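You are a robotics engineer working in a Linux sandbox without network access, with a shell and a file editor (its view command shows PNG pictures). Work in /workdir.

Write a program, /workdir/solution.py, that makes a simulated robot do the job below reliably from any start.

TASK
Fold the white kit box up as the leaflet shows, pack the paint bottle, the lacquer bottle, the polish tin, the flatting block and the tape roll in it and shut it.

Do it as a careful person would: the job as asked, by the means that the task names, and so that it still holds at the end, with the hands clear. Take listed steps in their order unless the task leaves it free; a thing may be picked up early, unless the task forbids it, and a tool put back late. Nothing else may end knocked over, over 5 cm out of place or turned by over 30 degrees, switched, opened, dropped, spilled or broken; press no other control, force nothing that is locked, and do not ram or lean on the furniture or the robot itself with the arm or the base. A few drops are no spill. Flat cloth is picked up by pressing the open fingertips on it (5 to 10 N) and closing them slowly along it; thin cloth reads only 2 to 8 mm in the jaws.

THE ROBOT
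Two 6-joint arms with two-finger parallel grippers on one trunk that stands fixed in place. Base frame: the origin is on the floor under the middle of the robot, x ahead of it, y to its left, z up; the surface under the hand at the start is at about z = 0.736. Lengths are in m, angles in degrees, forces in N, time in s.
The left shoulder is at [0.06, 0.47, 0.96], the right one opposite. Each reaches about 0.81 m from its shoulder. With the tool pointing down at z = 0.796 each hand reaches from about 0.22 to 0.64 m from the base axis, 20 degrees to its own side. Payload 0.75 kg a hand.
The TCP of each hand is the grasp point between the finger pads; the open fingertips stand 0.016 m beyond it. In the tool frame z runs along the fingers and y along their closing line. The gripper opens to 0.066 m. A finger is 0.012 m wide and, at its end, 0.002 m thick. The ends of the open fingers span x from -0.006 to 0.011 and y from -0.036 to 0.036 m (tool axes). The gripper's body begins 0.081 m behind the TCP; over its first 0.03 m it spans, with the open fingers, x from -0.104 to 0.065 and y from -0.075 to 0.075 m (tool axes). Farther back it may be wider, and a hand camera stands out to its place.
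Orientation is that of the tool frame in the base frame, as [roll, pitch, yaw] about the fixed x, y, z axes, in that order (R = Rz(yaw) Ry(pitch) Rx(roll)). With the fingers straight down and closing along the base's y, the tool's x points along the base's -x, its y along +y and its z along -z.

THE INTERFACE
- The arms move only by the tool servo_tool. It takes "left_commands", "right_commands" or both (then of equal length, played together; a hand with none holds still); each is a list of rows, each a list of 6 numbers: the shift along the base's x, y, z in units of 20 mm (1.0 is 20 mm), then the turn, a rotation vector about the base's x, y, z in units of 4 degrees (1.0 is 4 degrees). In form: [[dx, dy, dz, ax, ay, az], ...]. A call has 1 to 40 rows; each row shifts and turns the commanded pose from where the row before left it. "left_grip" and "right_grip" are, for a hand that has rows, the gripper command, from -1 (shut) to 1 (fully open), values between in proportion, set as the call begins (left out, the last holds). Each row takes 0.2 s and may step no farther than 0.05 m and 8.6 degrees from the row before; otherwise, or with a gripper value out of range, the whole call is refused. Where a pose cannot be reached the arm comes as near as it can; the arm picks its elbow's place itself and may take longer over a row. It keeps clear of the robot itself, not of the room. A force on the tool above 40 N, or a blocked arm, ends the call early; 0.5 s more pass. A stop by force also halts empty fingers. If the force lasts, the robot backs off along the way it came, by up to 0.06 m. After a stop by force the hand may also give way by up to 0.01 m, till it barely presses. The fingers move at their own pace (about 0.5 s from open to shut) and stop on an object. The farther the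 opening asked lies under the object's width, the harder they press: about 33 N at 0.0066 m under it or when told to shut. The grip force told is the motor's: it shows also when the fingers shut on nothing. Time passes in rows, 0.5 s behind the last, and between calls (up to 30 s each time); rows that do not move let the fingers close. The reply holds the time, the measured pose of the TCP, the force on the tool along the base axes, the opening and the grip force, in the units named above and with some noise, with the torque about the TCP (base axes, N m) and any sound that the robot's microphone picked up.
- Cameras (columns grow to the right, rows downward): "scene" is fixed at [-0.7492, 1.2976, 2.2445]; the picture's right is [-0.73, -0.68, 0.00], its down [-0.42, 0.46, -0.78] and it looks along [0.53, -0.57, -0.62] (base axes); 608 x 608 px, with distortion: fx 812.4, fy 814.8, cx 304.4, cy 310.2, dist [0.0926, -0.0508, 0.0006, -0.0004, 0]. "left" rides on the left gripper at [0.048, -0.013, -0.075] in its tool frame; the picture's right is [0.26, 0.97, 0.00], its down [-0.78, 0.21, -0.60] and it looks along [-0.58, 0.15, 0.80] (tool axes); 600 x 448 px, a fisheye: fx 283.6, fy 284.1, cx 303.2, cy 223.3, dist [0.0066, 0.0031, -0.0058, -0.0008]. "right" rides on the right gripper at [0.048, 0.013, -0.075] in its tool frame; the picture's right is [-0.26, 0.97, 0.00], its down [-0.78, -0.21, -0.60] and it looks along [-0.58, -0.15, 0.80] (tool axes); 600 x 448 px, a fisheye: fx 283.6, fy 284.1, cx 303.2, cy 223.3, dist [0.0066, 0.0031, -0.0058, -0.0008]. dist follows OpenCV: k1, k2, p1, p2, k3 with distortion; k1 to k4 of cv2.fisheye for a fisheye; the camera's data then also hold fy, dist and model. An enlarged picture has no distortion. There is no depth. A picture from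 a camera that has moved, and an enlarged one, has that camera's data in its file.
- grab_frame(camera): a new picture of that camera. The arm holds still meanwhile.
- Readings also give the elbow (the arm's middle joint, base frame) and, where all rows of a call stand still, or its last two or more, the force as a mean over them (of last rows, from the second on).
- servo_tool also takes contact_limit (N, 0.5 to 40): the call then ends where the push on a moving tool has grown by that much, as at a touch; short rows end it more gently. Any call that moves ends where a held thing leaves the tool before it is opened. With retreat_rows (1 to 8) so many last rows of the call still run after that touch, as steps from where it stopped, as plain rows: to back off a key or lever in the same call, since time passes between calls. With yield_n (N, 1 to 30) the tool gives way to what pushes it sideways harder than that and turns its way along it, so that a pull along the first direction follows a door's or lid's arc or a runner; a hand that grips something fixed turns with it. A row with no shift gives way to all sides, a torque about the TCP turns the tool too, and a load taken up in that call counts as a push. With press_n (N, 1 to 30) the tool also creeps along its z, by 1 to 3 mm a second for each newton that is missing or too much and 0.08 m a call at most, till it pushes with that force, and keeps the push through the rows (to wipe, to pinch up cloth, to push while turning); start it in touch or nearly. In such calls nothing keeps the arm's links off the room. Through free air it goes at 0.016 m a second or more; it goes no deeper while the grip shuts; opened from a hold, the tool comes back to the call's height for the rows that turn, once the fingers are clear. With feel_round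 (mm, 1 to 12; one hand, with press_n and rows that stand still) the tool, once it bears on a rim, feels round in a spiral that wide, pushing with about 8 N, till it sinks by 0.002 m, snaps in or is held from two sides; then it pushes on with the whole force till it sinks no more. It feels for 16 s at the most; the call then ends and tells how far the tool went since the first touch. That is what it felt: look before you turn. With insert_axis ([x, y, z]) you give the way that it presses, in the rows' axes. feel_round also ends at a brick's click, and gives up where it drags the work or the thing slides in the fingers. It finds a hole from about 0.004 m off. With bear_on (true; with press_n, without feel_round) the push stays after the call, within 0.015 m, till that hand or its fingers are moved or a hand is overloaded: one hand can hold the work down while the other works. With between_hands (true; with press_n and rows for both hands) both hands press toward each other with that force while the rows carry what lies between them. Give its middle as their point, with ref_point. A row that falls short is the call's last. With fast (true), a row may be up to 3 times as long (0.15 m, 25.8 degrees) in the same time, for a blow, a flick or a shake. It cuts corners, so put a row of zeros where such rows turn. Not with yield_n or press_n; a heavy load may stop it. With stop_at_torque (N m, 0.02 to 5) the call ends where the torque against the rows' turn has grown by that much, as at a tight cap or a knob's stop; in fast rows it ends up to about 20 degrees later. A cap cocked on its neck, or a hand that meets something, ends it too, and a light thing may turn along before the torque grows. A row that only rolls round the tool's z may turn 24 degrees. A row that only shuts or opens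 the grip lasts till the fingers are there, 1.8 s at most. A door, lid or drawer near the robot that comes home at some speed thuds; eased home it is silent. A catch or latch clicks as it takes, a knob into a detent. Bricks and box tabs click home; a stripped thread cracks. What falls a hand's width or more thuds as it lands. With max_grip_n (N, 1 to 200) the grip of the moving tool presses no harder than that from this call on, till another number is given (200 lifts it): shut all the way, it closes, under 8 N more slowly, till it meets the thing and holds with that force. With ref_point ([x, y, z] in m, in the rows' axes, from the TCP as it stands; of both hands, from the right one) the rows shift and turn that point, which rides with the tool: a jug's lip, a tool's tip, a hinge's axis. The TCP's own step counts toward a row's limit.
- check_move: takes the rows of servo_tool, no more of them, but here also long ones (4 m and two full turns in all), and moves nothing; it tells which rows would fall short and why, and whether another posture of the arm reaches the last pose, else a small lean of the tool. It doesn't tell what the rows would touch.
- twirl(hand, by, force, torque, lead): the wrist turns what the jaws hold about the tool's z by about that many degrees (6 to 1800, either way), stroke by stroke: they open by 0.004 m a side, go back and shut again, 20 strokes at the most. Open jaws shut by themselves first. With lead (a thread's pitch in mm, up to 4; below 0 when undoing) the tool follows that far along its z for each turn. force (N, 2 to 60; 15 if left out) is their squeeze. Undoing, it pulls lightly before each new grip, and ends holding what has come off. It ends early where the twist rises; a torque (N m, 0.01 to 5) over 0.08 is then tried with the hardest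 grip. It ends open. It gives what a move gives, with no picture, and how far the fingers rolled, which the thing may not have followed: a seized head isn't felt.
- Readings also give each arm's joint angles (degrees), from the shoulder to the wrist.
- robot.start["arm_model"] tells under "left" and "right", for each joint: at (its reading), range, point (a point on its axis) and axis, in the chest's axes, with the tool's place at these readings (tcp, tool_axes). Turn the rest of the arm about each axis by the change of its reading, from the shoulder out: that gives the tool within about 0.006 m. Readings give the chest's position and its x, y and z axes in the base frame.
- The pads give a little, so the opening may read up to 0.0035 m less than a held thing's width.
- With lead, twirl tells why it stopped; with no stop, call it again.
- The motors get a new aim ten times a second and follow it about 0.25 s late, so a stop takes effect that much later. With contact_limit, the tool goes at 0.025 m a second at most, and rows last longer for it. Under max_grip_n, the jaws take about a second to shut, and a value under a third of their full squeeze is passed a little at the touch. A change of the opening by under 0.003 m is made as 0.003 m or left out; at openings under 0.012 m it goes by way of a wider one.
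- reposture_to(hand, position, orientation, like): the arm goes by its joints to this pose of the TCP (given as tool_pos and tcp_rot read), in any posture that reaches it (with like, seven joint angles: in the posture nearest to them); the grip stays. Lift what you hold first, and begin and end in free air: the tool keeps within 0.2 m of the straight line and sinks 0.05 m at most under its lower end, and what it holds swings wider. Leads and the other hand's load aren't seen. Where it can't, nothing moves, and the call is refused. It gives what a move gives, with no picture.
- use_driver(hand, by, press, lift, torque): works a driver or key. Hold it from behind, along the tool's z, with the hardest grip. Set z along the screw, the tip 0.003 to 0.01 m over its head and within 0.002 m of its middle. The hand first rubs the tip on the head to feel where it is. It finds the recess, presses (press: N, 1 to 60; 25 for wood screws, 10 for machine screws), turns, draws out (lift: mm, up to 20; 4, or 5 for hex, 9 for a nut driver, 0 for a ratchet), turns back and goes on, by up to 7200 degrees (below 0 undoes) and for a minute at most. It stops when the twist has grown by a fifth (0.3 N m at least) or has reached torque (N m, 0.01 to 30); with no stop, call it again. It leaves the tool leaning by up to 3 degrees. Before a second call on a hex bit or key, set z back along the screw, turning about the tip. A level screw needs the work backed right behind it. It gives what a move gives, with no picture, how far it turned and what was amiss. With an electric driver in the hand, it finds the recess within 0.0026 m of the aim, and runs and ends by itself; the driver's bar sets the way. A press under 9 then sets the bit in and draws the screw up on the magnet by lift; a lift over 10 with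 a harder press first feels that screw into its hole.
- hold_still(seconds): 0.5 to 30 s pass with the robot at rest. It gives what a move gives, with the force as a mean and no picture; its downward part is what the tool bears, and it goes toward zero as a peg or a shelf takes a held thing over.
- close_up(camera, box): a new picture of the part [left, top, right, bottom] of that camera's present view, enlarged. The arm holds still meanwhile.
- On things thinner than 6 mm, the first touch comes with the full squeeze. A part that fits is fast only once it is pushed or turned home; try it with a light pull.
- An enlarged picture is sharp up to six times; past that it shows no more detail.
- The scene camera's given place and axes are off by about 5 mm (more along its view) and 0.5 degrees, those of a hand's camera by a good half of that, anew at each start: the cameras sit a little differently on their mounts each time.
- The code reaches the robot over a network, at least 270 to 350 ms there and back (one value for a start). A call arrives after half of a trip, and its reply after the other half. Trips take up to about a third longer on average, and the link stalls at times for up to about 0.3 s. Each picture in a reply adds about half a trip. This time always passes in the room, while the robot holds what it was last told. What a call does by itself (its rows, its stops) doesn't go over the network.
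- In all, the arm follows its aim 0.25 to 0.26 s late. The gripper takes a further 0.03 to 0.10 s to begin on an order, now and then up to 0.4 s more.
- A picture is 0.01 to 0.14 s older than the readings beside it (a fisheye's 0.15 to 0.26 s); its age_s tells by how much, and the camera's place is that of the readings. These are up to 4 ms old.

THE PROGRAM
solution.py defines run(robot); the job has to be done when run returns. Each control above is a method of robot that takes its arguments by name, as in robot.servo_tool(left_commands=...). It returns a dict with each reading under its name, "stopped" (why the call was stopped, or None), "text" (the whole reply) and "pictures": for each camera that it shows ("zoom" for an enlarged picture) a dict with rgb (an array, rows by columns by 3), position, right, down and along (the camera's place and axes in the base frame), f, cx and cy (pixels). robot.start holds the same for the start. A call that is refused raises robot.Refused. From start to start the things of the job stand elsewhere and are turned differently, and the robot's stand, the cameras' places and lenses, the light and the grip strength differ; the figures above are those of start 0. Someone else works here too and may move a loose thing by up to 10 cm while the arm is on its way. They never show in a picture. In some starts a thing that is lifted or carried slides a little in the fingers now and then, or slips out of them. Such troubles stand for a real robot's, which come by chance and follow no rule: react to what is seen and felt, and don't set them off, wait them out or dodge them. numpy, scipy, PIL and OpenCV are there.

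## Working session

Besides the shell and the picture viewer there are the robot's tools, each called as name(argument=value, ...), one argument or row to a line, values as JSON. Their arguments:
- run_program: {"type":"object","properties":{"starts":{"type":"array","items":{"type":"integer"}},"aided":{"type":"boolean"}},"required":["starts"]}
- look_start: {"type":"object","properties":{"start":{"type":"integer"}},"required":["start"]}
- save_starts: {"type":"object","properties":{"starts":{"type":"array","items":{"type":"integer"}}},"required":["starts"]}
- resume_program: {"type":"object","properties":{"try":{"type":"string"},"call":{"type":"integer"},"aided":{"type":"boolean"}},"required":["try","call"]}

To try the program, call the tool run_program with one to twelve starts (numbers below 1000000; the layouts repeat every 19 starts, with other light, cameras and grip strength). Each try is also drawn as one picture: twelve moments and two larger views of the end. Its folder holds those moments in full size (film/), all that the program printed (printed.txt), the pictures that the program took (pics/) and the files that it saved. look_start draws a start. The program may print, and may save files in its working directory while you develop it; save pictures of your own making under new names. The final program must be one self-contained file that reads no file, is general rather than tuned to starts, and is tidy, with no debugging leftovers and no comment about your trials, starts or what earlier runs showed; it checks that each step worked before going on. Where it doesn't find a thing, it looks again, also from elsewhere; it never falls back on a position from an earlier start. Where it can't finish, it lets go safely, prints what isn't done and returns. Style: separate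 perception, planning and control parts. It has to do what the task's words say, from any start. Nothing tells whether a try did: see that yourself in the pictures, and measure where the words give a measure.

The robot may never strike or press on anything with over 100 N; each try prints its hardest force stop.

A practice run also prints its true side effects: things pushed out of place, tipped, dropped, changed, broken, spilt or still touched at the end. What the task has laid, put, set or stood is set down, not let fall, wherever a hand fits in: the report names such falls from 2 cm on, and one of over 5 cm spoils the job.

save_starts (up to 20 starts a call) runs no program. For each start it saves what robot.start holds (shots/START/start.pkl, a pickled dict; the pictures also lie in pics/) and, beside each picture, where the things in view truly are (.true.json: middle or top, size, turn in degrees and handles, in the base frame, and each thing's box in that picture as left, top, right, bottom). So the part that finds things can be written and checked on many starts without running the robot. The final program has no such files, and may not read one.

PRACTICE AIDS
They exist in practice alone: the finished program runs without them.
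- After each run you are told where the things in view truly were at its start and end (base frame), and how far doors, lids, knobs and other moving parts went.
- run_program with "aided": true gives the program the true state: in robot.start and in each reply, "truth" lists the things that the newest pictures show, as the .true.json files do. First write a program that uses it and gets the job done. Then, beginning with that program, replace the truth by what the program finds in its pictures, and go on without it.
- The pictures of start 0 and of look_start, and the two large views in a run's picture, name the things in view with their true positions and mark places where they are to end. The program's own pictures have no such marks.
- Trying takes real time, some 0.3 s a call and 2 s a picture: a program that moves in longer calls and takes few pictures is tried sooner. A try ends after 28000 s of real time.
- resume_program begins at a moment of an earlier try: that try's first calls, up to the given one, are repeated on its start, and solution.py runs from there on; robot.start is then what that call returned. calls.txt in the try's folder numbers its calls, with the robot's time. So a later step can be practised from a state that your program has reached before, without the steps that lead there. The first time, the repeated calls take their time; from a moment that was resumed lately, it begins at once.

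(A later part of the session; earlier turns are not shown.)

```bash
cd /workdir && cat src/c1_fold.py; cat dev/mk.sh dev/fw.sh dev/fw2.py
```

```text
# ============================================================== planning: what the arms can do

HAND_CORNERS = np.array([(0, 75, -100), (0, -75, -100), (-115, 24, -115), (-115, -24, -115), (62, 0, -100)])


def strain(hand, tip):
    """0 for a tip pose that the arm takes with ease, well clear of the trunk; more, the farther it is from that."""
    q = np.degrees(joints_for(hand, tip))
    beyond = (q[1] - 66, 18 - q[2], 20 - q[4], q[4] - 118, abs(q[5]) - 163, 180 - apply(tip, HAND_CORNERS)[:, 0].min())
    return sum(max(b, 0) for b in beyond)


def way_strain(hand, tips):
    rolls = [joints_for(hand, tip)[5] for tip in tips]
    return max(strain(hand, tip) for tip in tips) + 100 * (np.abs(np.diff(rolls)) > np.pi).any()


class Stop(NamedTuple):
    """A pose for the tip, and the force (N) that it is to push with there."""
    tip: np.ndarray
    push: np.ndarray = np.zeros(3)

    def placed(self, frame):
        """This stop of a frame that may be mirrored, in the base frame."""
        return Stop(frame @ self.tip * (1, np.sign(np.linalg.det(frame)), 1, 1), frame[:3, :3] @ self.push)


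def at(point, axes, contact=(0, 0, 0), push=(0, 0, 0)):
    """The stop that puts a point of the hand (contact, in tool axes from the tip) here."""
    return Stop(pose(point, axes) @ pose(-np.array(contact)), np.array(push, float))


def own_side(hand, origin):
    """A frame in which stops laid out for the right hand serve this hand."""
    return pose(origin, np.diag([1, -np.sign(SHOULDER[hand][1]), 1]))


def survey_stops(hand, shift):
    """Stops from which a hand's camera sees its half of the table."""
    stops = [at((x, -380 + shift, 290), aim((lean, 0, -1), -X)) for x, lean in ((330, -0.2), (430, 0), (510, 0.2))]
    return [stop.placed(own_side(hand, Z * ROUGH_TABLE_HEIGHT)) for stop in stops]


def rest_stop(hand):
    return at((350, -330, 170), aim((0.1, 0.15, -1), -X - Y)).placed(own_side(hand, Z * ROUGH_TABLE_HEIGHT))


def clear_height(box):
    """The height at which the fingertips pass over the box and the things."""
    return max(box.carry(EDGE_PANEL, EDGE_POINT)[:, 2].max(), box.height + 25) + 22


def calibration_stops(hand, blank):
    """Stops from which a hand's camera sees the blank, in postures like those of the work."""
    x, y, z = apply(blank.place, Y * 70)
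    frame = own_side(hand, (np.clip(x, 350, 430), np.clip(y, -60, 60) if y * SHOULDER[hand][1] > 0 else 0, z))
    return [at(point, aim((*lean, -1), under)).placed(frame) for point, lean, under in (
        ((0, -150, 150), (0.1, 0.1), -Y), ((-80, -90, 70), (0, 0.2), -Y), ((70, -110, 70), (0.1, 0.5), -Y),
        ((40, -120, 120), (-0.2, 0.3), X - Y), ((0, -20, 90), (0.15, 0.7), -Y), ((0, -150, 70), (0.1, 1.1), -Y),
        ((20, -60, 110), (0.5, 0.4), -X - Y), ((-90, -80, 90), (0.05, 0.9), -X), ((-100, -130, 110), (0, 0.1), -X))]


# ============================================================== planning: folding
# All in the box frame. The front hand works from the front wall's side, the back hand from the lid's.

FRONT, BACK = 0, 1
WALL_HEIGHT = 53.0
PRIED, RAISED = 10.0, 11.0  # the folds from which a finger gets under a panel, and under the lid
BLANK_SPOT, LID_SPOT = (409, -55, "side-"), (403, -120, "wing-")  # for folding the walls, and the lid
SPOT_SLACK = np.array([6, 12, 3])
TRAY_Y = -40  # for packing
DRAG_FORCE = 11.0  # N


def hand_for(role, box):
    return "right" if (role == FRONT) == (box.side > 0) else "left"


def lookout(role, x=0.0):
    """Where a hand waits over its end of the tray and looks at it."""
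    toward = 1 if role == FRONT else -1
    return at((x, -150 * toward, 130), aim((0.1, 0.28 * toward, -1), -toward * Y))


def lid_lookout(x=0.0):
    return at((x, 345, 150), aim((0.05, -0.4, -1), -Y))


class Hold(NamedTuple):
    """A hand's shut fingertips pinning the card to the table."""
    role: int
    point: tuple
    along: tuple
    under: tuple

    def stop(self, height, force=0.0):
        return at((*self.point, height), aim(self.along, np.array(self.under)), push=-Z * force)


def drag_hold(role, blank, spot):
    """The easiest hold with which a hand slides its end of the blank to the spot."""
    y, toward = (-110, 1) if role == FRONT else (170, -1)
    places = [blank.changed((spot - blank.spot) * share).place for share in (0, 0.5, 1)]

    def cost(hold):
        tips = [hold.stop(height).placed(place).tip for place in places for height in (0, 90)]
        return way_strain(hand_for(role, blank), tips) + np.hypot(hold.along[0] - 0.1, hold.along[1] - 0.3 * toward)

    return min((Hold(role, (x, y), (lean_x, lean_y * toward, -1), (0, -toward, 0))
                for x, lean_x, lean_y in grid([0, -50], [-0.1, 0.1, 0.3, 0.5], [0.1, 0.3, 0.5, 0.7, 0.9])), key=cost)


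def drag_force(hold, blank, spot):
    """A finger that moves toward its shoulder bears less, and is told to press harder."""
    before, after = (np.linalg.norm(hold.stop(0).placed(box.place).tip[:3, 3] - SHOULDER[hand_for(hold.role, blank)])
                     for box in (blank, blank.changed(spot - blank.spot)))
    return DRAG_FORCE + 9 * (after < before - 3)


class Leaf(NamedTuple):
    """A panel that lies flat and is raised with the inner face of one open finger."""
    hold: Hold
    lookout: Stop
    hinge: np.ndarray  # the point of the crease in line with where the edge is pried
    out: np.ndarray  # from there to the free edge
    width: float  # the hand's opening
    under: np.ndarray
    leans: tuple  # of the fingers along the crease: to pry, to bend
    shift: np.ndarray  # from where it is pried to where it is bent
    wanted: tuple  # the least angle that will do, and the one to try for
    bends: tuple = ()  # how far it is bent at first, and at most
    seconds: float = 8.0  # for which it is held bent
    pried_to: float = 45.0

    def stop(self, axes, out, up, push=(0, 0, 0), shift=0.0):
        """The lower corner of the outer fingertip, so far out and up from the crease."""
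        outward = unit(self.out)
        corner = (-6 * np.sign(axes[2, 0]), np.sign(axes[:, 1] @ outward) * self.width / 2, 0)
        return at(self.hinge + shift + outward * out + Z * up, axes, corner, push)

    def axes(self, lean, drop, twist=0.0):
        """With the outer fingertip lower than the other by drop, and twisted so that its lower corner leads."""
        return (turn(np.cross(Z, self.out), np.degrees(drop / self.width)) @ turn(np.cross(lean, self.out), twist)
                @ aim(lean - Z, self.under))

    def pry(self, force, drop, lean_factor):
        """Stops that jam the finger against the cut edge, take it up by friction and leave it.

        Let down gently after a first small lift, the edge stays just off the table, and the finger then bites under it.
        """
        length, outward = np.linalg.norm(self.out), unit(self.out)
        stop = partial(self.stop, self.axes(self.leans[0] * lean_factor, drop, 60 * np.linalg.norm(self.leans[0])))
        jam = -force * outward

        def lifted(a):
            push = jam * cos(a) + Z * (2 - force * sin(a)) + min(3, 0.2 * a) * (Z * cos(a) - outward * sin(a))
            return stop(length * cos(a) - 4 * min(1, a / 15) ** 0.5, length * sin(a) - 1.5, push)

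        bite = [stop(length + 7, -1.5, -3 * Z), stop(length, -1.5, jam - 5 * Z)]
        let_down = [stop(length, 1.5, jam * share) for share in (1, 0.6, 0.3, 0)] + [stop(length + 7, 1.5)]
        return [stop(length + 10, 6), *bite, lifted(np.degrees(6 / length)), *let_down, *bite,
                *map(lifted, (4, 8, 16, 24, 32, self.pried_to)), stop(length + 10, length * 0.6)]

    def bend(self, now, angle, lean_factor):
        """Stops that push the raised panel over to this angle; the last four let it spring back."""
        length, outward = np.linalg.norm(self.out), unit(self.out)
        axes, arm = self.axes(self.leans[1] * lean_factor, 4.8), length - 12
        there = [(length + 10, 4, Z * 0)] + ([(arm, 6, Z * 0)] if now < 45 else [])
        there += [(arm * cos(a), arm * sin(a), 3 * (Z * cos(a) - outward * sin(a)))
                  for a in np.linspace(30, angle, int(angle / 25) + 1)]
        back = [(0, arm, Z * 0), (arm * 0.7, arm, Z * 0), (length * 0.9, arm, Z * 0), (length * 0.9, 75, Z * 0)]
        return [self.stop(axes, *values, shift=self.shift) for values in there + back]


LEAVES = {
    "side+": Leaf(Hold(BACK, (-40, -5), (0.2, -0.6, -1), (0, 1, 0)), lookout(FRONT, 60), np.array([96.5, -65, 0]),
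                  51 * X, 60, -Y, (0.2 * Y, 0.6 * Y), 10 * Y, (68, 77), (156, 160), 20),
    "side-": Leaf(Hold(BACK, (35, -5), (0.15, -0.7, -1), (-1, 1, 0)), lookout(FRONT, -60), np.array([-96.5, -20, 0]),
                  -51 * X, 60, -Y, (0.2 * Y, 0.2 * Y), -35 * Y, (68, 77), (148, 152), 20),
    "inner": Leaf(Hold(BACK, (0, 64), (0.1, -0.6, -1), (0, 1, 0)), at((20, -215, 130), aim((0.1, 0.2, -1), -Y)),
                  np.array([0, -133.5, 0]), -61 * Y, 50, -X, (0.02 * X, 0.02 * X), 0 * X, (70, 80), pried_to=54),
    "wing+": Leaf(Hold(FRONT, (-20, 203), (0.15, 0.7, -1), (0, -1, 0)), lid_lookout(40), np.array([92, 255, 0]),
                  42.5 * X, 50, -Y, (-0.2 * Y, -0.2 * Y), 5 * Y, (84, 90), (160, 170)),
    "wing-": Leaf(Hold(FRONT, (45, 203), (0.15, 0.7, -1), (0, -1, 0)), lid_lookout(-40), np.array([-92, 255, 0]),
                  -42.5 * X, 50, -Y, (-0.2 * Y, -0.2 * Y), 5 * Y, (84, 90), (160, 170)),
    # The flap is creased only in part: its spring against the front wall is what keeps the lid shut.
    "flap": Leaf(Hold(FRONT, (0, 190), (0.15, 0.7, -1), (0, -1, 0)), at((-10, 400, 110), aim((0.05, -0.6, -1), -X)),
                 np.array([10, 300.4, 0]), 41.6 * Y, 50, -X, (0.1 * X, 0.1 * X), 45 * X, (42, 48), (98, 135)),
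}
EAR_HOLDS = {"front": Hold(BACK, (0, 68), (0.1, -0.65, -1), (0, 1, 0)),
             "back": Hold(FRONT, (0, -68), (0.05, 0.65, -1), (0, -1, 0))}
FLOOR_HOLD = Hold(FRONT, (0, 20), (0.1, 0.5, -1), (0, -1, 0))
EAR_WIDTH, PUSH_WIDTH, STRADDLE_WIDTH, TUCK_WIDTH = 38.0, 5.0, 34.0, 56.0  # openings


def ear_way(name, lean_factor):
    """Stops that sweep an ear inward, low down where that doesn't tip its side; the last five let it go."""
    s, t = 1 if name[-1] == "+" else -1, 1 if name.startswith("back") else -1
    arm = 43 - t

    def stop(a, back=0.0, height=None):
        face = np.array([-s * cos(a), -t * sin(a), 0])
        lean = np.array([0.03 * (s < 0), -t * (np.interp(a, (0, 90), (0.15, 0.4)) if s < 0 and t < 0 else 0.55), 0])
        share = np.clip((a - 60) / 50 if s < 0 else (a - 100) / 40, 0, 1)
        under = turn(Z, s * t * np.interp(a, (105, 150), (0, 48))) @ (t * Y)
        axes = aim(lean * (1 - share) + face * 0.5 * lean_factor * share - Z, under)
        point = (s * (98 - arm * sin(a)), t * (83 + arm * cos(a) + back),
                 height or np.interp(a, (0, 60, 110, 150), (12, 13, 16, 10)))
        return at(point - face * (1.5 + 6 * abs(axes[:, 0] @ face)), axes, (0, s * t * EAR_WIDTH / 2, 0))

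    return [*map(stop, (-40, 0, 20, 40, 65, 90, 110, 125, 138, 150, 130, 110, 90)), stop(90, 22), stop(90, 40, 75)]


PINCH_X = 58.0  # in line with a tab
LOCKED = {"front": 90, "rim": 81, "inner": 99, "side+": 89, "side-": 89, "front ear+": 90, "front ear-": 90}
FRONT_WALL_SHAPES = [dict(zip(("front", "rim", "inner"), folds))
                     for folds in [(90, 81, 99), *grid([87], [35, 50, 65], [75, 90, 105]),
                                   *grid(range(0, 70, 8), [10, 25, 50, 80], [0, 20, 50])]]


def curled(angle):
    """The leading fingertip on the inner wall, when the front wall and the rim are both bent by this angle."""
    y, z = sum(length * np.array([cos(a), sin(a)])
               for length, a in ((51.2, angle), (6.8, 1.5 * angle), (37, 2 * angle), (2, 2 * angle - 90)))
    return leading_tip(-86.5 - y, z)


def leading_tip(y, z, width=0.0):
    return at((PINCH_X, y, z), aim((0, 0.56, -1), -X), (0, width / 2 + 1, 0))


def front_wall_way():
    """Stops that get the shut fingers under the pried inner wall and lift it."""
    return [leading_tip(-210, 20), leading_tip(-203, 3), leading_tip(-190, 5)] + [curled(a) for a in (15, 30, 45)]


def roll_over_stages(half_folded):
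    """(stop, opening): one finger backs the front wall while the other wraps the inner wall round the ears."""
    leading = ((-85, 71), (-58, 60)) if half_folded else ((-106, 91), (-68, 92), (-47, 70))
    stages = [(leading_tip(y, z, FULL_OPEN), FULL_OPEN) for y, z in leading]
    for k, (outer, inner) in enumerate((((-92, 31), (-51, 54)), ((-90, 27), (-56, 42)), ((-89, 23), (-59, 32)),
                                        ((-89, 19), (-65, 22)), ((-92, 17), (-72, 17)))):
        outer, inner = np.array([PINCH_X, *outer]), np.array([PINCH_X, *inner])
        axes = aim(np.cross(inner - outer, X), -X)
        stages.append((at((outer + inner) / 2, axes, push=-1.5 * (k + 2) * Z), np.linalg.norm(inner - outer)))
    return stages


def on_rim(y, height, force=0.0):
    """The end of the shut fingers across the front wall's rim."""
    return at((-58, y, WALL_HEIGHT + height), aim((0.25, -0.6, -1), Y), push=-Z * force)


def wall_grip():
    return at((0, -82, 28), aim((0.05, 0, -1), -X))


def on_lid(panel, y, z, back, lid, flap=0.0):
    """Where a point of the lid or its flap is at these folds."""
    box = Box((0, 0, 0), 0, 1, {"back": back, "lid": lid, "flap": flap})
    return apply(box.poses[list(PANELS).index(panel)], (0, y, z))


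def flap_grip(back, lid, flap, pull=0.0):
    axes = turn(X, back + lid + flap - 90) @ aim((0.05, 0, -1), -X)
    return at(on_lid("flap", 322, 0, back, lid, flap), axes, push=pull * turn(X, back + lid) @ Y)


def pull_up_ways(flap):
    up = [flap_grip(back, lid, min(flap, most), pull)
          for back, lid, most, pull in ((8, 3, 90, 0), (25, 8, 60, 4), (50, 12, 40, 6), (65, 12, 25, 6))]
    return up, [flap_grip(45, 2, min(flap, 45)), flap_grip(30, 0, flap), flap_grip(16, 0, flap)]


HIGH_LOOKOUT = at((0, 330, 200), aim((0.05, -0.5, -1), -X))
SHUT = {"back": 88, "lid": 90}
LID_SHAPES = [{"back": back, "lid": lid} for back, lid in
              [*grid(range(10, 45, 3), [0]), *grid(range(30, 90, 7), range(10, 81, 5)), *grid([88], range(70, 97, 2))]]


def tray_stop(y, z):
    """Both open fingertips against the front wall, so that the tray can't slide."""
    return at((0, y, z), aim((0.1, 1.2, -1), -Y), (-5, 0, 0))


def behind_lid(back, lid, lean, along, width, off=3.0):
    """One fingertip on the lid's outside, so far along it from its crease."""
    return at(on_lid("lid", 137.4 + along, -off, back, lid), aim((0.05, -lean, -1), -X), (0, -width / 2, 0))


def lid_ways(back, lid):
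    """Stops that push the lid upright, and those that fold it over with a finger on either side of its crease."""
    if lid < 25:
        pushes = (back, 0, 1.3, 148), (36, 0, 1.5, 135), (55, 15, 1.2, 120), (60, 30, 1.2, 70), (62, 30, 1.2, 40)
    else:  # a lid that is creased already is pushed at its root, or its wings would meet the ears
        pushes = (back, 0, 1.5, 8), (65, 0, 1.5, 6), (80, 0, 1.5, 3)
    way = [behind_lid(max(back, b), max(lid, l), lean, along, PUSH_WIDTH) for b, l, lean, along in pushes]
    first = behind_lid(back, lid, *pushes[0][2:], PUSH_WIDTH, 16)
    straddle = [behind_lid(b, l, lean, along, STRADDLE_WIDTH)
                for b, l, lean, along in ((80, 35, 1.2, 35), (90, 45, 1.2, 37), (90, 62, 1, 37)) if l >= min(lid, 45)]
    return [first.placed(pose(Y * 60)), first] + way[1:], straddle


def tuck(lid, tilt, along):
    """The upper fingertip on the lid, so far along it; the hand tilts so that the lower one is in front of the flap."""
    axes = turn(X, tilt + lid - 90) @ aim((0.05, 0, -1), -X)
    return at(on_lid("lid", 137.4 + along, -1.5, 90.3, lid), axes, (0, TUCK_WIDTH / 2, 0))


LANDING_WAY = [tuck(33, 48, 146), tuck(44, 33, 147), tuck(55, 30, 148), tuck(65, 30, 148)]
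TUCKING_WAY = [tuck(65, 30, 99), tuck(71, 30, 100), tuck(77, 30, 102), tuck(81, 16, 112), tuck(86, 0, 125)]


def on_top(height):
    return at((0, -45, height), aim((0.1, 0.3, -1), -Y))


def angles(name, low, high, step=2.5):
    return [{name: a} for a in np.arange(low, high + 0.1, step)]


#!/bin/bash
# mk.sh            -> final solution.py ;  mk.sh FIRST LAST [RUN_to_resume] -> dev build with logging (prints the call to resume from)
cd /workdir; cat src/[a-y]*.py > dev/core.py; cp dev/core.py solution.py
if [ -n "$1" ]; then (echo; echo "FIRST, LAST, RESUME = $1, $2, '$3'"; cat dev/footer.py $4) >> solution.py; fi
[ -n "$3" ] && python3 -c "
import pickle,glob
for r in sorted(glob.glob('/workdir/runs/$3_*')): print(r[14:],'call',[x['n'] for x in pickle.load(open(r+'/states.pkl','rb')) if x['k']==$1])"
python3 -m py_compile solution.py
#!/bin/bash
# fw.sh RUNDIR.. : compact front wall log
for r in "$@"; do r=$(basename $r); echo "-- $r"; /workdir/dev/step.sh $r 9 | grep -E "roll_front_wall [lr]|bear_down|pinch_front|press_tabs_home/grip|click|PRINT" | sed 's/roll_front_wall.//; s/bear_down//; s/pinch_front_wall.*p /P/; s/press_tabs_home.grip l[^w]*w0 /T/; s/ F\[[^]]* \([-0-9]*\)\]/ Fz\1/; s/ fe[+-]=[0-9]*//g; s/ s[+-]=[0-9]*//g; s/box=.*\]//; s/^[0-9]* *//; s/front=/f/; s/rim=/r/; s/inner=/i/; s/[lr]\[[-0-9]* /[/; s/e\[[-0-9]* /e[/; s/ |//' | tr '\n' ';'; echo; done
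"""fw2.py RUNS : true folds during first roll-over"""
import sys,glob,pickle,re
sys.path.insert(0,'/workdir/dev')
from core import *
FIRST,LAST,RESUME=0,0,''
exec(open('/workdir/dev/footer.py').read().split('class Spy')[0])
for a in sys.argv[1:]:
  for r in sorted(glob.glob(f'/workdir/runs/{a}*')):
    log=[l for l in pickle.load(open(r+'/log.pkl','rb')) if l['call']!='x']; T=open(r+'/log.txt').read().split('\n')
    n0=int(re.search(r'call (\d+)',[t for t in T if t.startswith('==')][0])[1])
    ns=[(int(t.split()[0]),re.search(r'\[(.*?)\]',t)[1].split()[2]) for t in T if 'roll_front_wall/bear_down' in t][:7]
    out=[]
    for n,z in ns[:1]+ns[1:6]:
        tr={}
        for l in log[:n-n0+1]:
            for t in l['reply'].get('truth',[]): tr[t['name']]=t
        fresh=[t['name'] for t in log[n-n0]['reply'].get('truth',[])]
        b=true_box(tr,fresh); f=b['folds']; g=lambda k:'%.0f%s'%(f.get(k,-1),'?'*(k in b['stale']))
        out.append('z%s %s/%s/%s s%s,%s e%s,%s'%(z,*map(g,('front','rim','inner','side+','side-','front ear+','front ear-'))))
    print(r[14:],' | '.join(out))
```

```bash
cd /workdir && dev/mk.sh 0 99 && cat dev/footer.py | head -120; cat dev/sum.py; cat dev/step.sh
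```

```text
# ---------------------------------------------------------------- dev only
import pickle, sys, time, glob, traceback, copy
np.set_printoptions(precision=1, suppress=True, linewidth=200)
SHORT = {"side": "s", "front ear": "fe", "back ear": "be", "wing": "w"}
def short(n): return SHORT[n[:-1]] + n[-1] if n[-1] in "+-" else n
def true_box(truth, fresh=None):
    b = truth.get("white kit box")
    if not b: return None
    side = 1 if abs(wrap(b["yaw"])) < 90 else -1
    names = {"front": "front wall", "rim": "wall top", "inner": "inner wall", "back": "back wall", "lid": "lid", "flap": "lid flap"}
    for sign, word in zip("+-", ("right", "left")[::side]):
        names |= {"side" + sign: word + " side", "front ear" + sign: word + " front ear", "back ear" + sign: word + " back ear", "wing" + sign: word + " lid wing"}
    folds = {n: truth["white kit box " + t]["now"] for n, t in names.items() if "white kit box " + t in truth}
    stale = {n for n, t in names.items() if fresh is not None and "white kit box " + t not in fresh}
    if fresh and "white kit box lid" in fresh and "back" in stale:
        p = (np.array(truth["white kit box lid"]["pivot"]) - b["centre"]) * 1e3
        folds["back"] = float(np.degrees(np.arctan2(p[2], p[1] * cos(b["yaw"]) - p[0] * sin(b["yaw"]) - 86.5))); stale.discard("back")
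    return dict(spot=[b["centre"][0] * 1e3, b["centre"][1] * 1e3, wrap(b["yaw"], 180)], height=b["centre"][2] * 1e3, side=side, folds=folds, tilt=b["tilt"], stale=stale)
class Spy:
    def __init__(s, robot):
        s._r = robot; s.start = robot.start; s.Refused = robot.Refused; s.log = []; s.truth = {}; s.f = open("log.txt", "w"); s.n = 0; s.n0 = 0; s.t = 0; s.shown = {}
        s._note("start", {}, robot.start)
    def say(s, *a): s.f.write(" ".join(" ".join(map(str, a)).split()).replace("[ ", "[") + "\n"); s.f.flush()
    def _note(s, name, kw, r):
        s.t = r.get("time", s.t); s.last = r
        s.fresh = [t["name"] for t in r.get("truth", [])]
        for t in r.get("truth", []): s.truth[t["name"]] = t
        s.log.append(dict(call=name, kw=kw, reply={k: v for k, v in r.items() if k != "pictures"}))
        extra = [l for l in r["text"].split("\n") if not l.startswith(("left_", "right_", "left j", "right j", "chest", "time", "stops so far"))]
        if name in ("servo_tool", "hold_still") and extra: s.say("   #", s.n + s.n0, str(extra)[:130])
    def __getattr__(s, name):
        def call(**kw):
            r = getattr(s._r, name)(**kw); s.n += 1; s._note(name, kw, r); return r
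        return call
    def changes(s):
        b = true_box(s.truth, s.fresh)
        if not b: return ""
        now = {short(n): a for n, a in b["folds"].items() if n not in b["stale"]} | {"box": np.r_[b["spot"], b["tilt"]]}
        now |= {n.split()[0]: np.r_[np.array(s.truth[n]["centre"]) * 1e3, s.truth[n]["yaw"], s.truth[n]["tilt"]] for n in KINDS if n in s.truth}
        out = []
        for n, a in now.items():
            if np.abs(a - s.shown.get(n, 0)).max() > 1.5: s.shown[n] = a; out.append("%s=%s" % (n, np.round(a).astype(int)))
        return " ".join(out)
import os
if RESUME: RESUME = RESUME + "_" + os.path.basename(os.getcwd()).split("_")[1]
def dump_box(b): return b and (b.spot.copy(), b.height, b.side, dict(b.folds))
def dump_view(v): return dict(hand=v.hand, q=v.q, place=v.place, n=v.n, picture=v.picture)
def run(robot):
    d = Spy(robot); job = Job(d); m = job.mover; sc = job.scene; looks = []; states = []
    def tag(): 
        f = sys._getframe(2); out = []
        while f:
            if f.f_code.co_name in ("attempt", "run"): break
            if f.f_code.co_name not in ("go", "move", "<lambda>") and f.f_code.co_name not in out: out.append(f.f_code.co_name)
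            f = f.f_back
        return "/".join(out[:2][::-1])
    def move(ways=None, widths=None, **k):
        try: Mover.move(m, ways, widths, **k)
        finally:
            B = job.box.place if job.box else np.eye(4); o = ""
            for h in HANDS if "press_tabs" in tag() or "tuck" in tag() else sorted(set(ways or {}) | set(widths or {})):
                a = m.arms[h]; o += " %s%s e%s F%s w%.0f" % (h[0], apply(inverse(B), a.tip[:3, 3]).round().astype(int), (B[:3, :3].T @ gap(a.goal.tip, a.tip)[0]).round().astype(int), a.force.round().astype(int), a.width)
            d.say(d.n + d.n0, tag(), o, "|", d.changes())
    def view(hand):
        v = Mover.view(m, hand); v.n = d.n; v.picture = {k: x for k, x in d.last["pictures"][hand].items() if k != "rgb"}; return v
    m.move, m.view = move, view
    fits = []
    def fit(*a, f=fit_box): r = f(*a); fits.append(r[1]); return r
    globals()["fit_box"] = fit
    globals()["print"] = lambda *a, p=print: (d.say("PRINT", *a), p(*a))
    def see_box(views, searches):
        before = dump_box(sc.box); fits.clear(); t = time.process_time(); ok = Scene.see_box(sc, views, searches); b = true_box(d.truth, d.fresh)
        names = sorted({n for c in searches for n in c[0]})
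        d.say("  LOOK", [v.n for v in views], "ok" if ok else "BAD", "fit", np.round(np.array(fits[1::2]) * 100).astype(int), sc.box.spot, "d%s" % (sc.box.spot - b["spot"]) if b else "",
              *("%s=%.0f" % (short(n), sc.box.folds[n]) + ("(%.0f%s)" % (b["folds"].get(n, -99), "?" * (n in b["stale"])) if b else "") for n in names), "%.1fs" % (time.process_time() - t))
        looks.append(dict(kind="box", views=[dump_view(v) for v in views], before=before, after=dump_box(sc.box), searches=searches, truth=b, ok=ok)); return ok
    def see_item(name, views, reach=None):
        before = sc.items.get(name); ok = Scene.see_item(sc, name, views, reach); i = sc.items.get(name); t = d.truth.get(name)
        d.say("  ITEM", name, views[0].n, "ok" if ok else "BAD", *((i.point, round(i.yaw), "%.2f" % i.score) if ok else ()), *(("d", i.point[:2] - np.array(t["centre"][:2]) * 1e3, round(wrap(i.yaw - t["yaw"], KINDS[name].period or .1))) if ok and t else ()))
        looks.append(dict(kind=name, views=[dump_view(v) for v in views], before=before and tuple(before), after=i and tuple(i), box=dump_box(sc.box), reach=reach, truth=t, ok=ok)); return ok
    sc.see_box, sc.see_item = see_box, see_item
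    if LAST < 50:
        def attempt(title, step, tries=1):
            try: step(); return True
            except Trouble as e: print(title, e); return False
        job.attempt = attempt
    KEEP = ("command", "lead", "planned", "doubt")
    if RESUME:
        st = [x for x in pickle.load(open("/workdir/runs/%s/states.pkl" % RESUME, "rb")) if x["k"] == FIRST][-1]
        sc.box = Box(*st["box"]); sc.items = {n: Item(*i) for n, i in st["items"].items()}; sc.calibration.errors = st["errors"]
        if "tints" in st: sc.calibration.tint = st["tints"].get
        else: View.rebalance = lambda *a: None; sc.calibration.tint = lambda h: np.ones(3)
        sc.table = Table.__new__(Table); sc.table.__dict__ = st["table"]; job.pinned = st["pinned"] and Hold(*st["pinned"]); d.n0 = st["n"]; d.truth = st["truth"] | d.truth
        for h in HANDS:
            for k in KEEP: setattr(m.arms[h], k, st[h][k])
            m.arms[h].goal = Stop(*st[h]["goal"])
        if "left_tool_pos" not in robot.start: [m.arms[h].read(st["reply"]) for h in HANDS]
    try:
        steps = job.steps()
        if "experiment" in globals(): steps[FIRST] = ("experiment", lambda: experiment(job, d))
        for k in range(FIRST, len(steps) + 1):
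            if sc.table: states.append(copy.deepcopy(dict(k=k, n=d.n + d.n0, box=dump_box(sc.box), items={n: tuple(i) for n, i in sc.items.items()}, errors=sc.calibration.errors, tints={h: sc.calibration.tint(h) for h in HANDS}, pinned=job.pinned and tuple(job.pinned), truth=d.truth,
                reply=[l["reply"] for l in d.log if "left_tool_pos" in l["reply"]][-1], **{h: {x: getattr(m.arms[h], x) for x in KEEP} | {"goal": tuple(m.arms[h].goal)} for h in HANDS})) | dict(table=sc.table.__dict__))
            if k > LAST or k == len(steps): break
            d.say("==", k, steps[k][0], "call", d.n + d.n0, "t=%.0f" % d.t)
            if not job.attempt(*steps[k]): print("FAILED", k, steps[k][0]); break
        if LAST > 50:
            with suppress(Trouble): job.withdraw()
        d.say("== END t=%.0f" % d.t)
    except Exception: d.say(traceback.format_exc()); print("CRASH", traceback.format_exc()[-400:])
    finally:
        for n, x in (("log", d.log), ("looks", looks), ("states", states)): pickle.dump(x, open(n + ".pkl", "wb"))
_spy_init = Spy.__init__
def _init(s, robot):
    _spy_init(s, robot)
    if RESUME and "left_tool_pos" not in robot.start:
        s.start = [x for x in pickle.load(open("/workdir/runs/%s/states.pkl" % RESUME, "rb")) if x["k"] == FIRST][-1]["reply"]; s.log.append(dict(call="x", kw={}, reply=s.start))
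Spy.__init__ = _init
"""sum.py RUN.. : one block per try: troubles, stops, pry tries, final truth"""
import sys,glob,re
for a in sys.argv[1:]:
  for r in sorted(glob.glob(f'/workdir/runs/{a}*')):
    L=open(r+'/log.txt').read().split('\n'); k=0; out=[]; last={}; steps={}
    for l in L:
        if l.startswith('=='): k=l.split()[1]; t=l.split('t=')[-1]; steps[k]=dict(last)
        if l.startswith('PRINT'): out.append(f'  [{k}] '+l[6:130])
        if l.startswith('#') and 'click' not in l and 'left the tool' not in l and 'passed its limit' not in l: out.append(f'  [{k}] '+l[:110])
        if 'BAD' in l: out.append(f'  [{k}] '+l[:130])
        if '|' in l: last.update(re.findall(r'([a-z+-]+)=(-?\d+)',l.split('|')[1]))
    pries=[]; k=0
    for l in L:
        if l.startswith('=='): k=l.split()[1]
        if re.match(r'\d+ \w+/pry ',l): pries.append(k)
    g=lambda k,ns:' '.join(f'{n}={steps.get(k,{}).get(n,"?")}' for n in ns.split())
    print(r[14:],'t=',t,'pries',{k:pries.count(k)//8 for k in sorted(set(pries)) if pries.count(k)>8},'|',g('9','s+ s- fe+ fe- be+ be-'),'|',g('15','w+ w- flap back'),'|',g('END','back lid flap'),'| pinch',sum('pinch_front_wall/grip' in l for l in L),'press',sum('press_tabs_home/grip' in l for l in L))
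    for o in out[:14]:
        if 'is folded, packed' not in o: print(o)
#!/bin/bash
# step.sh RUN K [N] : the log of step K (first N lines), without plain travels; I=1 keeps the things' places
awk -v k=$2 '/^== /{f=($2==k)} f' /workdir/runs/$1/log.txt | ( [ -n "$I" ] && cat || sed -E 's/ (paint|lacquer|polish|flatting|tape)=\[[^]]*\]//g' ) | grep -v -E "/travel .*\|$" | sed -E 's/ [0-9.]+s$//' | cut -c1-${W:-200} | head -${3:-60}
```

run_program(
  starts=[75,80,86,87,88,89,90,91,92,93,94,95],
  aided=true,
)

```text
start 75: the program ran to its end; ended at 1265 s after 557 calls; force stops 0; side effects: none; picture: runs/100_start75/film.png
truly, at the start (base frame, m): white kit box middle [0.487, -0.022, 0.75], turned 21.0 degrees; paint bottle middle [0.402, -0.261, 0.759], turned -90.0 degrees; white kit box inside top [0.486, -0.02, 0.751], turned 21.0 degrees; lacquer bottle middle [0.456, -0.373, 0.759], turned -58.0 degrees; polish tin middle [0.633, -0.448, 0.758], turned -75.0 degrees; flatting block middle [0.566, 0.533, 0.758], turned 91.0 degrees; tape roll middle [0.472, 0.458, 0.757], turned -64.0 degrees; white kit box left front ear middle [0.413, -0.17, 0.75], turned to -0.0 degrees (shut 90.0, open 0.0); white kit box left side middle [0.373, -0.065, 0.75], turned to 0.0 degrees (shut 90.0, open 0.0); white kit box front wall middle [0.527, -0.127, 0.75], turned to -0.0 degrees (shut 90.0, open 0.0); white kit box wall top middle [0.537, -0.154, 0.75], turned to -0.0 degrees (shut 90.0, open 0.0); white kit box left lid wing middle [0.303, 0.147, 0.75], turned to 0.0 degrees (shut 90.0, open 0.0); white kit box inner wall middle [0.547, -0.18, 0.75], turned to -0.0 degrees (shut 90.0, open 0.0); white kit box left back ear middle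 [0.333, 0.039, 0.75], turned to 0.0 degrees (shut 90.0, open 0.0); white kit box lid middle [0.409, 0.183, 0.75], turned to -0.0 degrees (shut 90.0, open 0.0); white kit box back wall middle [0.447, 0.083, 0.75], turned to -0.0 degrees (shut 90.0, open 0.0)
truly, at the end (base frame, m): white kit box wall top middle [0.419, -0.129, 0.801], turned to 87.7 degrees (shut 90.0, open 0.0); white kit box front wall middle [0.419, -0.132, 0.775], turned to 89.4 degrees (shut 90.0, open 0.0); white kit box inner wall middle [0.419, -0.125, 0.776], turned to 91.5 degrees (shut 90.0, open 0.0); white kit box lid flap middle [0.419, -0.121, 0.777], turned to 86.6 degrees (shut 90.0, open 0.0); white kit box left side middle [0.32, -0.047, 0.775], turned to 89.4 degrees (shut 90.0, open 0.0); white kit box left lid wing middle [0.327, -0.043, 0.78], turned to 97.0 degrees (shut 90.0, open 0.0); white kit box lid middle [0.417, -0.038, 0.8], turned to 93.2 degrees (shut 90.0, open 0.0); white kit box back wall middle [0.415, 0.042, 0.775], turned to 87.6 degrees (shut 90.0, open 0.0); white kit box right side middle [0.514, -0.044, 0.775], turned to 89.4 degrees (shut 90.0, open 0.0)
truly, parts that move: white kit box left front ear turns from 90 (shut) to 0 (open) degrees: -0 at the start, -23 to 150.4 on the way, 89.6 at the end; white kit box left side turns from 90 (shut) to 0 (open) degrees: 0 at the start, -0.6 to 144.4 on the way, 89.4 at the end; white kit box front wall turns from 90 (shut) to 0 (open) degrees: -0 at the start, -0 to 90.9 on the way, 89.4 at the end; white kit box wall top turns from 90 (shut) to 0 (open) degrees: -0 at the start, -0 to 97.1 on the way, 87.7 at the end; white kit box left lid wing turns from 90 (shut) to 0 (open) degrees: 0 at the start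, -0.8 to 163.4 on the way, 97 at the end; white kit box inner wall turns from 90 (shut) to 0 (open) degrees: -0 at the start, -0 to 109.3 on the way, 91.5 at the end; white kit box left back ear turns from 90 (shut) to 0 (open) degrees: 0 at the start, -9.9 to 147.4 on the way, 89.5 at the end; white kit box lid turns from 90 (shut) to 0 (open) degrees: -0 at the start, -2.4 to 93.2 on the way, 93.2 at the end
lock the front wall: the inner wall doesn't fold down

start 80: the program ran to its end; ended at 1265 s after 553 calls; force stops 0; side effects: none; picture: runs/100_start80/film.png
truly, at the start (base frame, m): white kit box middle [0.369, -0.116, 0.738], turned 11.0 degrees; paint bottle middle [0.317, -0.388, 0.748], turned -111.0 degrees; white kit box inside top [0.368, -0.114, 0.74], turned 11.0 degrees; lacquer bottle middle [0.304, -0.492, 0.748], turned 40.0 degrees; polish tin middle [0.509, -0.397, 0.747], turned -84.0 degrees; flatting block middle [0.405, 0.342, 0.747], turned -79.0 degrees; tape roll middle [0.384, 0.449, 0.746], turned -152.0 degrees; white kit box inner wall middle [0.4, -0.282, 0.738], turned to -0.0 degrees (shut 90.0, open 0.0); white kit box wall top middle [0.395, -0.254, 0.738], turned to -0.0 degrees (shut 90.0, open 0.0); white kit box front wall middle [0.39, -0.226, 0.738], turned to -0.0 degrees (shut 90.0, open 0.0); white kit box lid middle [0.328, 0.1, 0.738], turned to 0.0 degrees (shut 90.0, open 0.0); white kit box back wall middle [0.348, -0.005, 0.738], turned to -0.0 degrees (shut 90.0, open 0.0); white kit box right front ear middle [0.51, -0.203, 0.738], turned to -0.0 degrees (shut 90.0, open 0.0); white kit box right lid wing middle [0.437, 0.124, 0.738], turned to 0.0 degrees (shut 90.0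, open 0.0); white kit box left front ear middle [0.27, -0.249, 0.738], turned to -0.0 degrees (shut 90.0, open 0.0); white kit box right back ear middle [0.468, 0.017, 0.738], turned to 0.0 degrees (shut 90.0, open 0.0)
truly, at the end (base frame, m): white kit box wall top middle [0.407, -0.131, 0.789], turned to 89.6 degrees (shut 90.0, open 0.0); white kit box front wall middle [0.407, -0.135, 0.764], turned to 89.4 degrees (shut 90.0, open 0.0); white kit box inner wall middle [0.406, -0.127, 0.764], turned to 89.6 degrees (shut 90.0, open 0.0); white kit box lid flap middle [0.406, -0.123, 0.769], turned to 87.4 degrees (shut 90.0, open 0.0); white kit box lid middle [0.405, -0.041, 0.79], turned to 92.2 degrees (shut 90.0, open 0.0); white kit box left lid wing middle [0.315, -0.046, 0.77], turned to 94.5 degrees (shut 90.0, open 0.0); white kit box left side middle [0.308, -0.049, 0.764], turned to 89.2 degrees (shut 90.0, open 0.0); white kit box back wall middle [0.403, 0.04, 0.764], turned to 87.5 degrees (shut 90.0, open 0.0); white kit box right side middle [0.502, -0.046, 0.764], turned to 89.4 degrees (shut 90.0, open 0.0); leaflet middle [0.73, -0.123, 0.869], turned -103.0 degrees
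truly, parts that move: white kit box inner wall turns from 90 (shut) to 0 (open) degrees: -0 at the start, -0 to 109 on the way, 89.6 at the end; white kit box wall top turns from 90 (shut) to 0 (open) degrees: -0 at the start, -0 to 97.4 on the way, 89.6 at the end; white kit box front wall turns from 90 (shut) to 0 (open) degrees: -0 at the start, -0 to 91.4 on the way, 89.4 at the end; white kit box lid turns from 90 (shut) to 0 (open) degrees: 0 at the start, -2.5 to 92.2 on the way, 92.2 at the end; white kit box back wall turns from 90 (shut) to 0 (open) degrees: -0 at the start, -0.2 to 90.5 on the way, 87.5 at the end; white kit box right front ear turns from 90 (shut) to 0 (open) degrees: -0 at the start, -17.3 to 149.8 on the way, 89.6 at the end; white kit box right lid wing turns from 90 (shut) to 0 (open) degrees: 0 at the start, 0 to 161.7 on the way, 95.7 at the end; white kit box left front ear turns from 90 (shut) to 0 (open) degrees: -0 at the start, -20.5 to 150.9 on the way, 89.6 at the end
lock the front wall: the inner wall doesn't fold down

start 86: the program ran to its end; ended at 1201 s after 528 calls; force stops 1, the hardest at 40 N; side effects: none; picture: runs/100_start86/film.png
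truly, at the start (base frame, m): white kit box middle [0.356, -0.071, 0.747], turned -3.0 degrees; paint bottle middle [0.385, -0.389, 0.756], turned -23.0 degrees; white kit box inside top [0.356, -0.069, 0.748], turned -3.0 degrees; lacquer bottle middle [0.548, -0.428, 0.756], turned 76.0 degrees; polish tin middle [0.374, -0.474, 0.755], turned -59.0 degrees; flatting block middle [0.376, 0.354, 0.755], turned -115.0 degrees; tape roll middle [0.537, 0.278, 0.754], turned -12.0 degrees; white kit box back wall middle [0.361, 0.042, 0.747], turned to -0.0 degrees (shut 90.0, open 0.0); white kit box left back ear middle [0.24, 0.047, 0.747], turned to 0.0 degrees (shut 90.0, open 0.0); white kit box lid middle [0.367, 0.148, 0.747], turned to 0.0 degrees (shut 90.0, open 0.0); white kit box right back ear middle [0.483, 0.035, 0.747], turned to 0.0 degrees (shut 90.0, open 0.0); white kit box inner wall middle [0.347, -0.24, 0.747], turned to -0.0 degrees (shut 90.0, open 0.0); white kit box left side middle [0.234, -0.064, 0.747], turned to 0.0 degrees (shut 90.0, open 0.0); white kit box wall top middle [0.348, -0.212, 0.747], turned to -0.0 degrees (shut 90.0, open 0.0); white kit box right side middle [0.478, -0.077, 0.747], turned to 0.0 degrees (shut 90.0, open 0.0); white kit box left lid wing middle [0.255, 0.157, 0.747], turned to 0.0 degrees (shut 90.0, open 0.0)
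truly, at the end (base frame, m): white kit box wall top middle [0.427, -0.134, 0.798], turned to 87.9 degrees (shut 90.0, open 0.0); white kit box front wall middle [0.427, -0.138, 0.773], turned to 89.4 degrees (shut 90.0, open 0.0); white kit box inner wall middle [0.427, -0.13, 0.773], turned to 91.2 degrees (shut 90.0, open 0.0); white kit box lid flap middle [0.427, -0.126, 0.776], turned to 87.0 degrees (shut 90.0, open 0.0); white kit box left side middle [0.33, -0.051, 0.773], turned to 89.3 degrees (shut 90.0, open 0.0); white kit box lid middle [0.427, -0.044, 0.797], turned to 92.7 degrees (shut 90.0, open 0.0); white kit box back wall middle [0.426, 0.037, 0.773], turned to 87.6 degrees (shut 90.0, open 0.0); white kit box right side middle [0.524, -0.05, 0.773], turned to 89.3 degrees (shut 90.0, open 0.0)
truly, parts that move: white kit box back wall turns from 90 (shut) to 0 (open) degrees: -0 at the start, -0 to 90.5 on the way, 87.6 at the end; white kit box left back ear turns from 90 (shut) to 0 (open) degrees: 0 at the start, -9.9 to 148.4 on the way, 89.5 at the end; white kit box lid turns from 90 (shut) to 0 (open) degrees: 0 at the start, -2.2 to 92.7 on the way, 92.7 at the end; white kit box right back ear turns from 90 (shut) to 0 (open) degrees: 0 at the start, -0.8 to 147.6 on the way, 89.5 at the end; white kit box inner wall turns from 90 (shut) to 0 (open) degrees: -0 at the start, -0 to 109 on the way, 91.2 at the end; white kit box left side turns from 90 (shut) to 0 (open) degrees: 0 at the start, 0 to 144.4 on the way, 89.3 at the end; white kit box wall top turns from 90 (shut) to 0 (open) degrees: -0 at the start, -0 to 95.6 on the way, 87.9 at the end; white kit box right side turns from 90 (shut) to 0 (open) degrees: 0 at the start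, 0 to 141.5 on the way, 89.3 at the end
lay the blank out: stopped in row 6 (right hand): the force on the tool passed its limit at 40 N (the readings are from after the stop); the commanded pose is now the measured one

start 87: the program ran to its end; ended at 1247 s after 552 calls; force stops 0; side effects: none; picture: runs/100_start87/film.png
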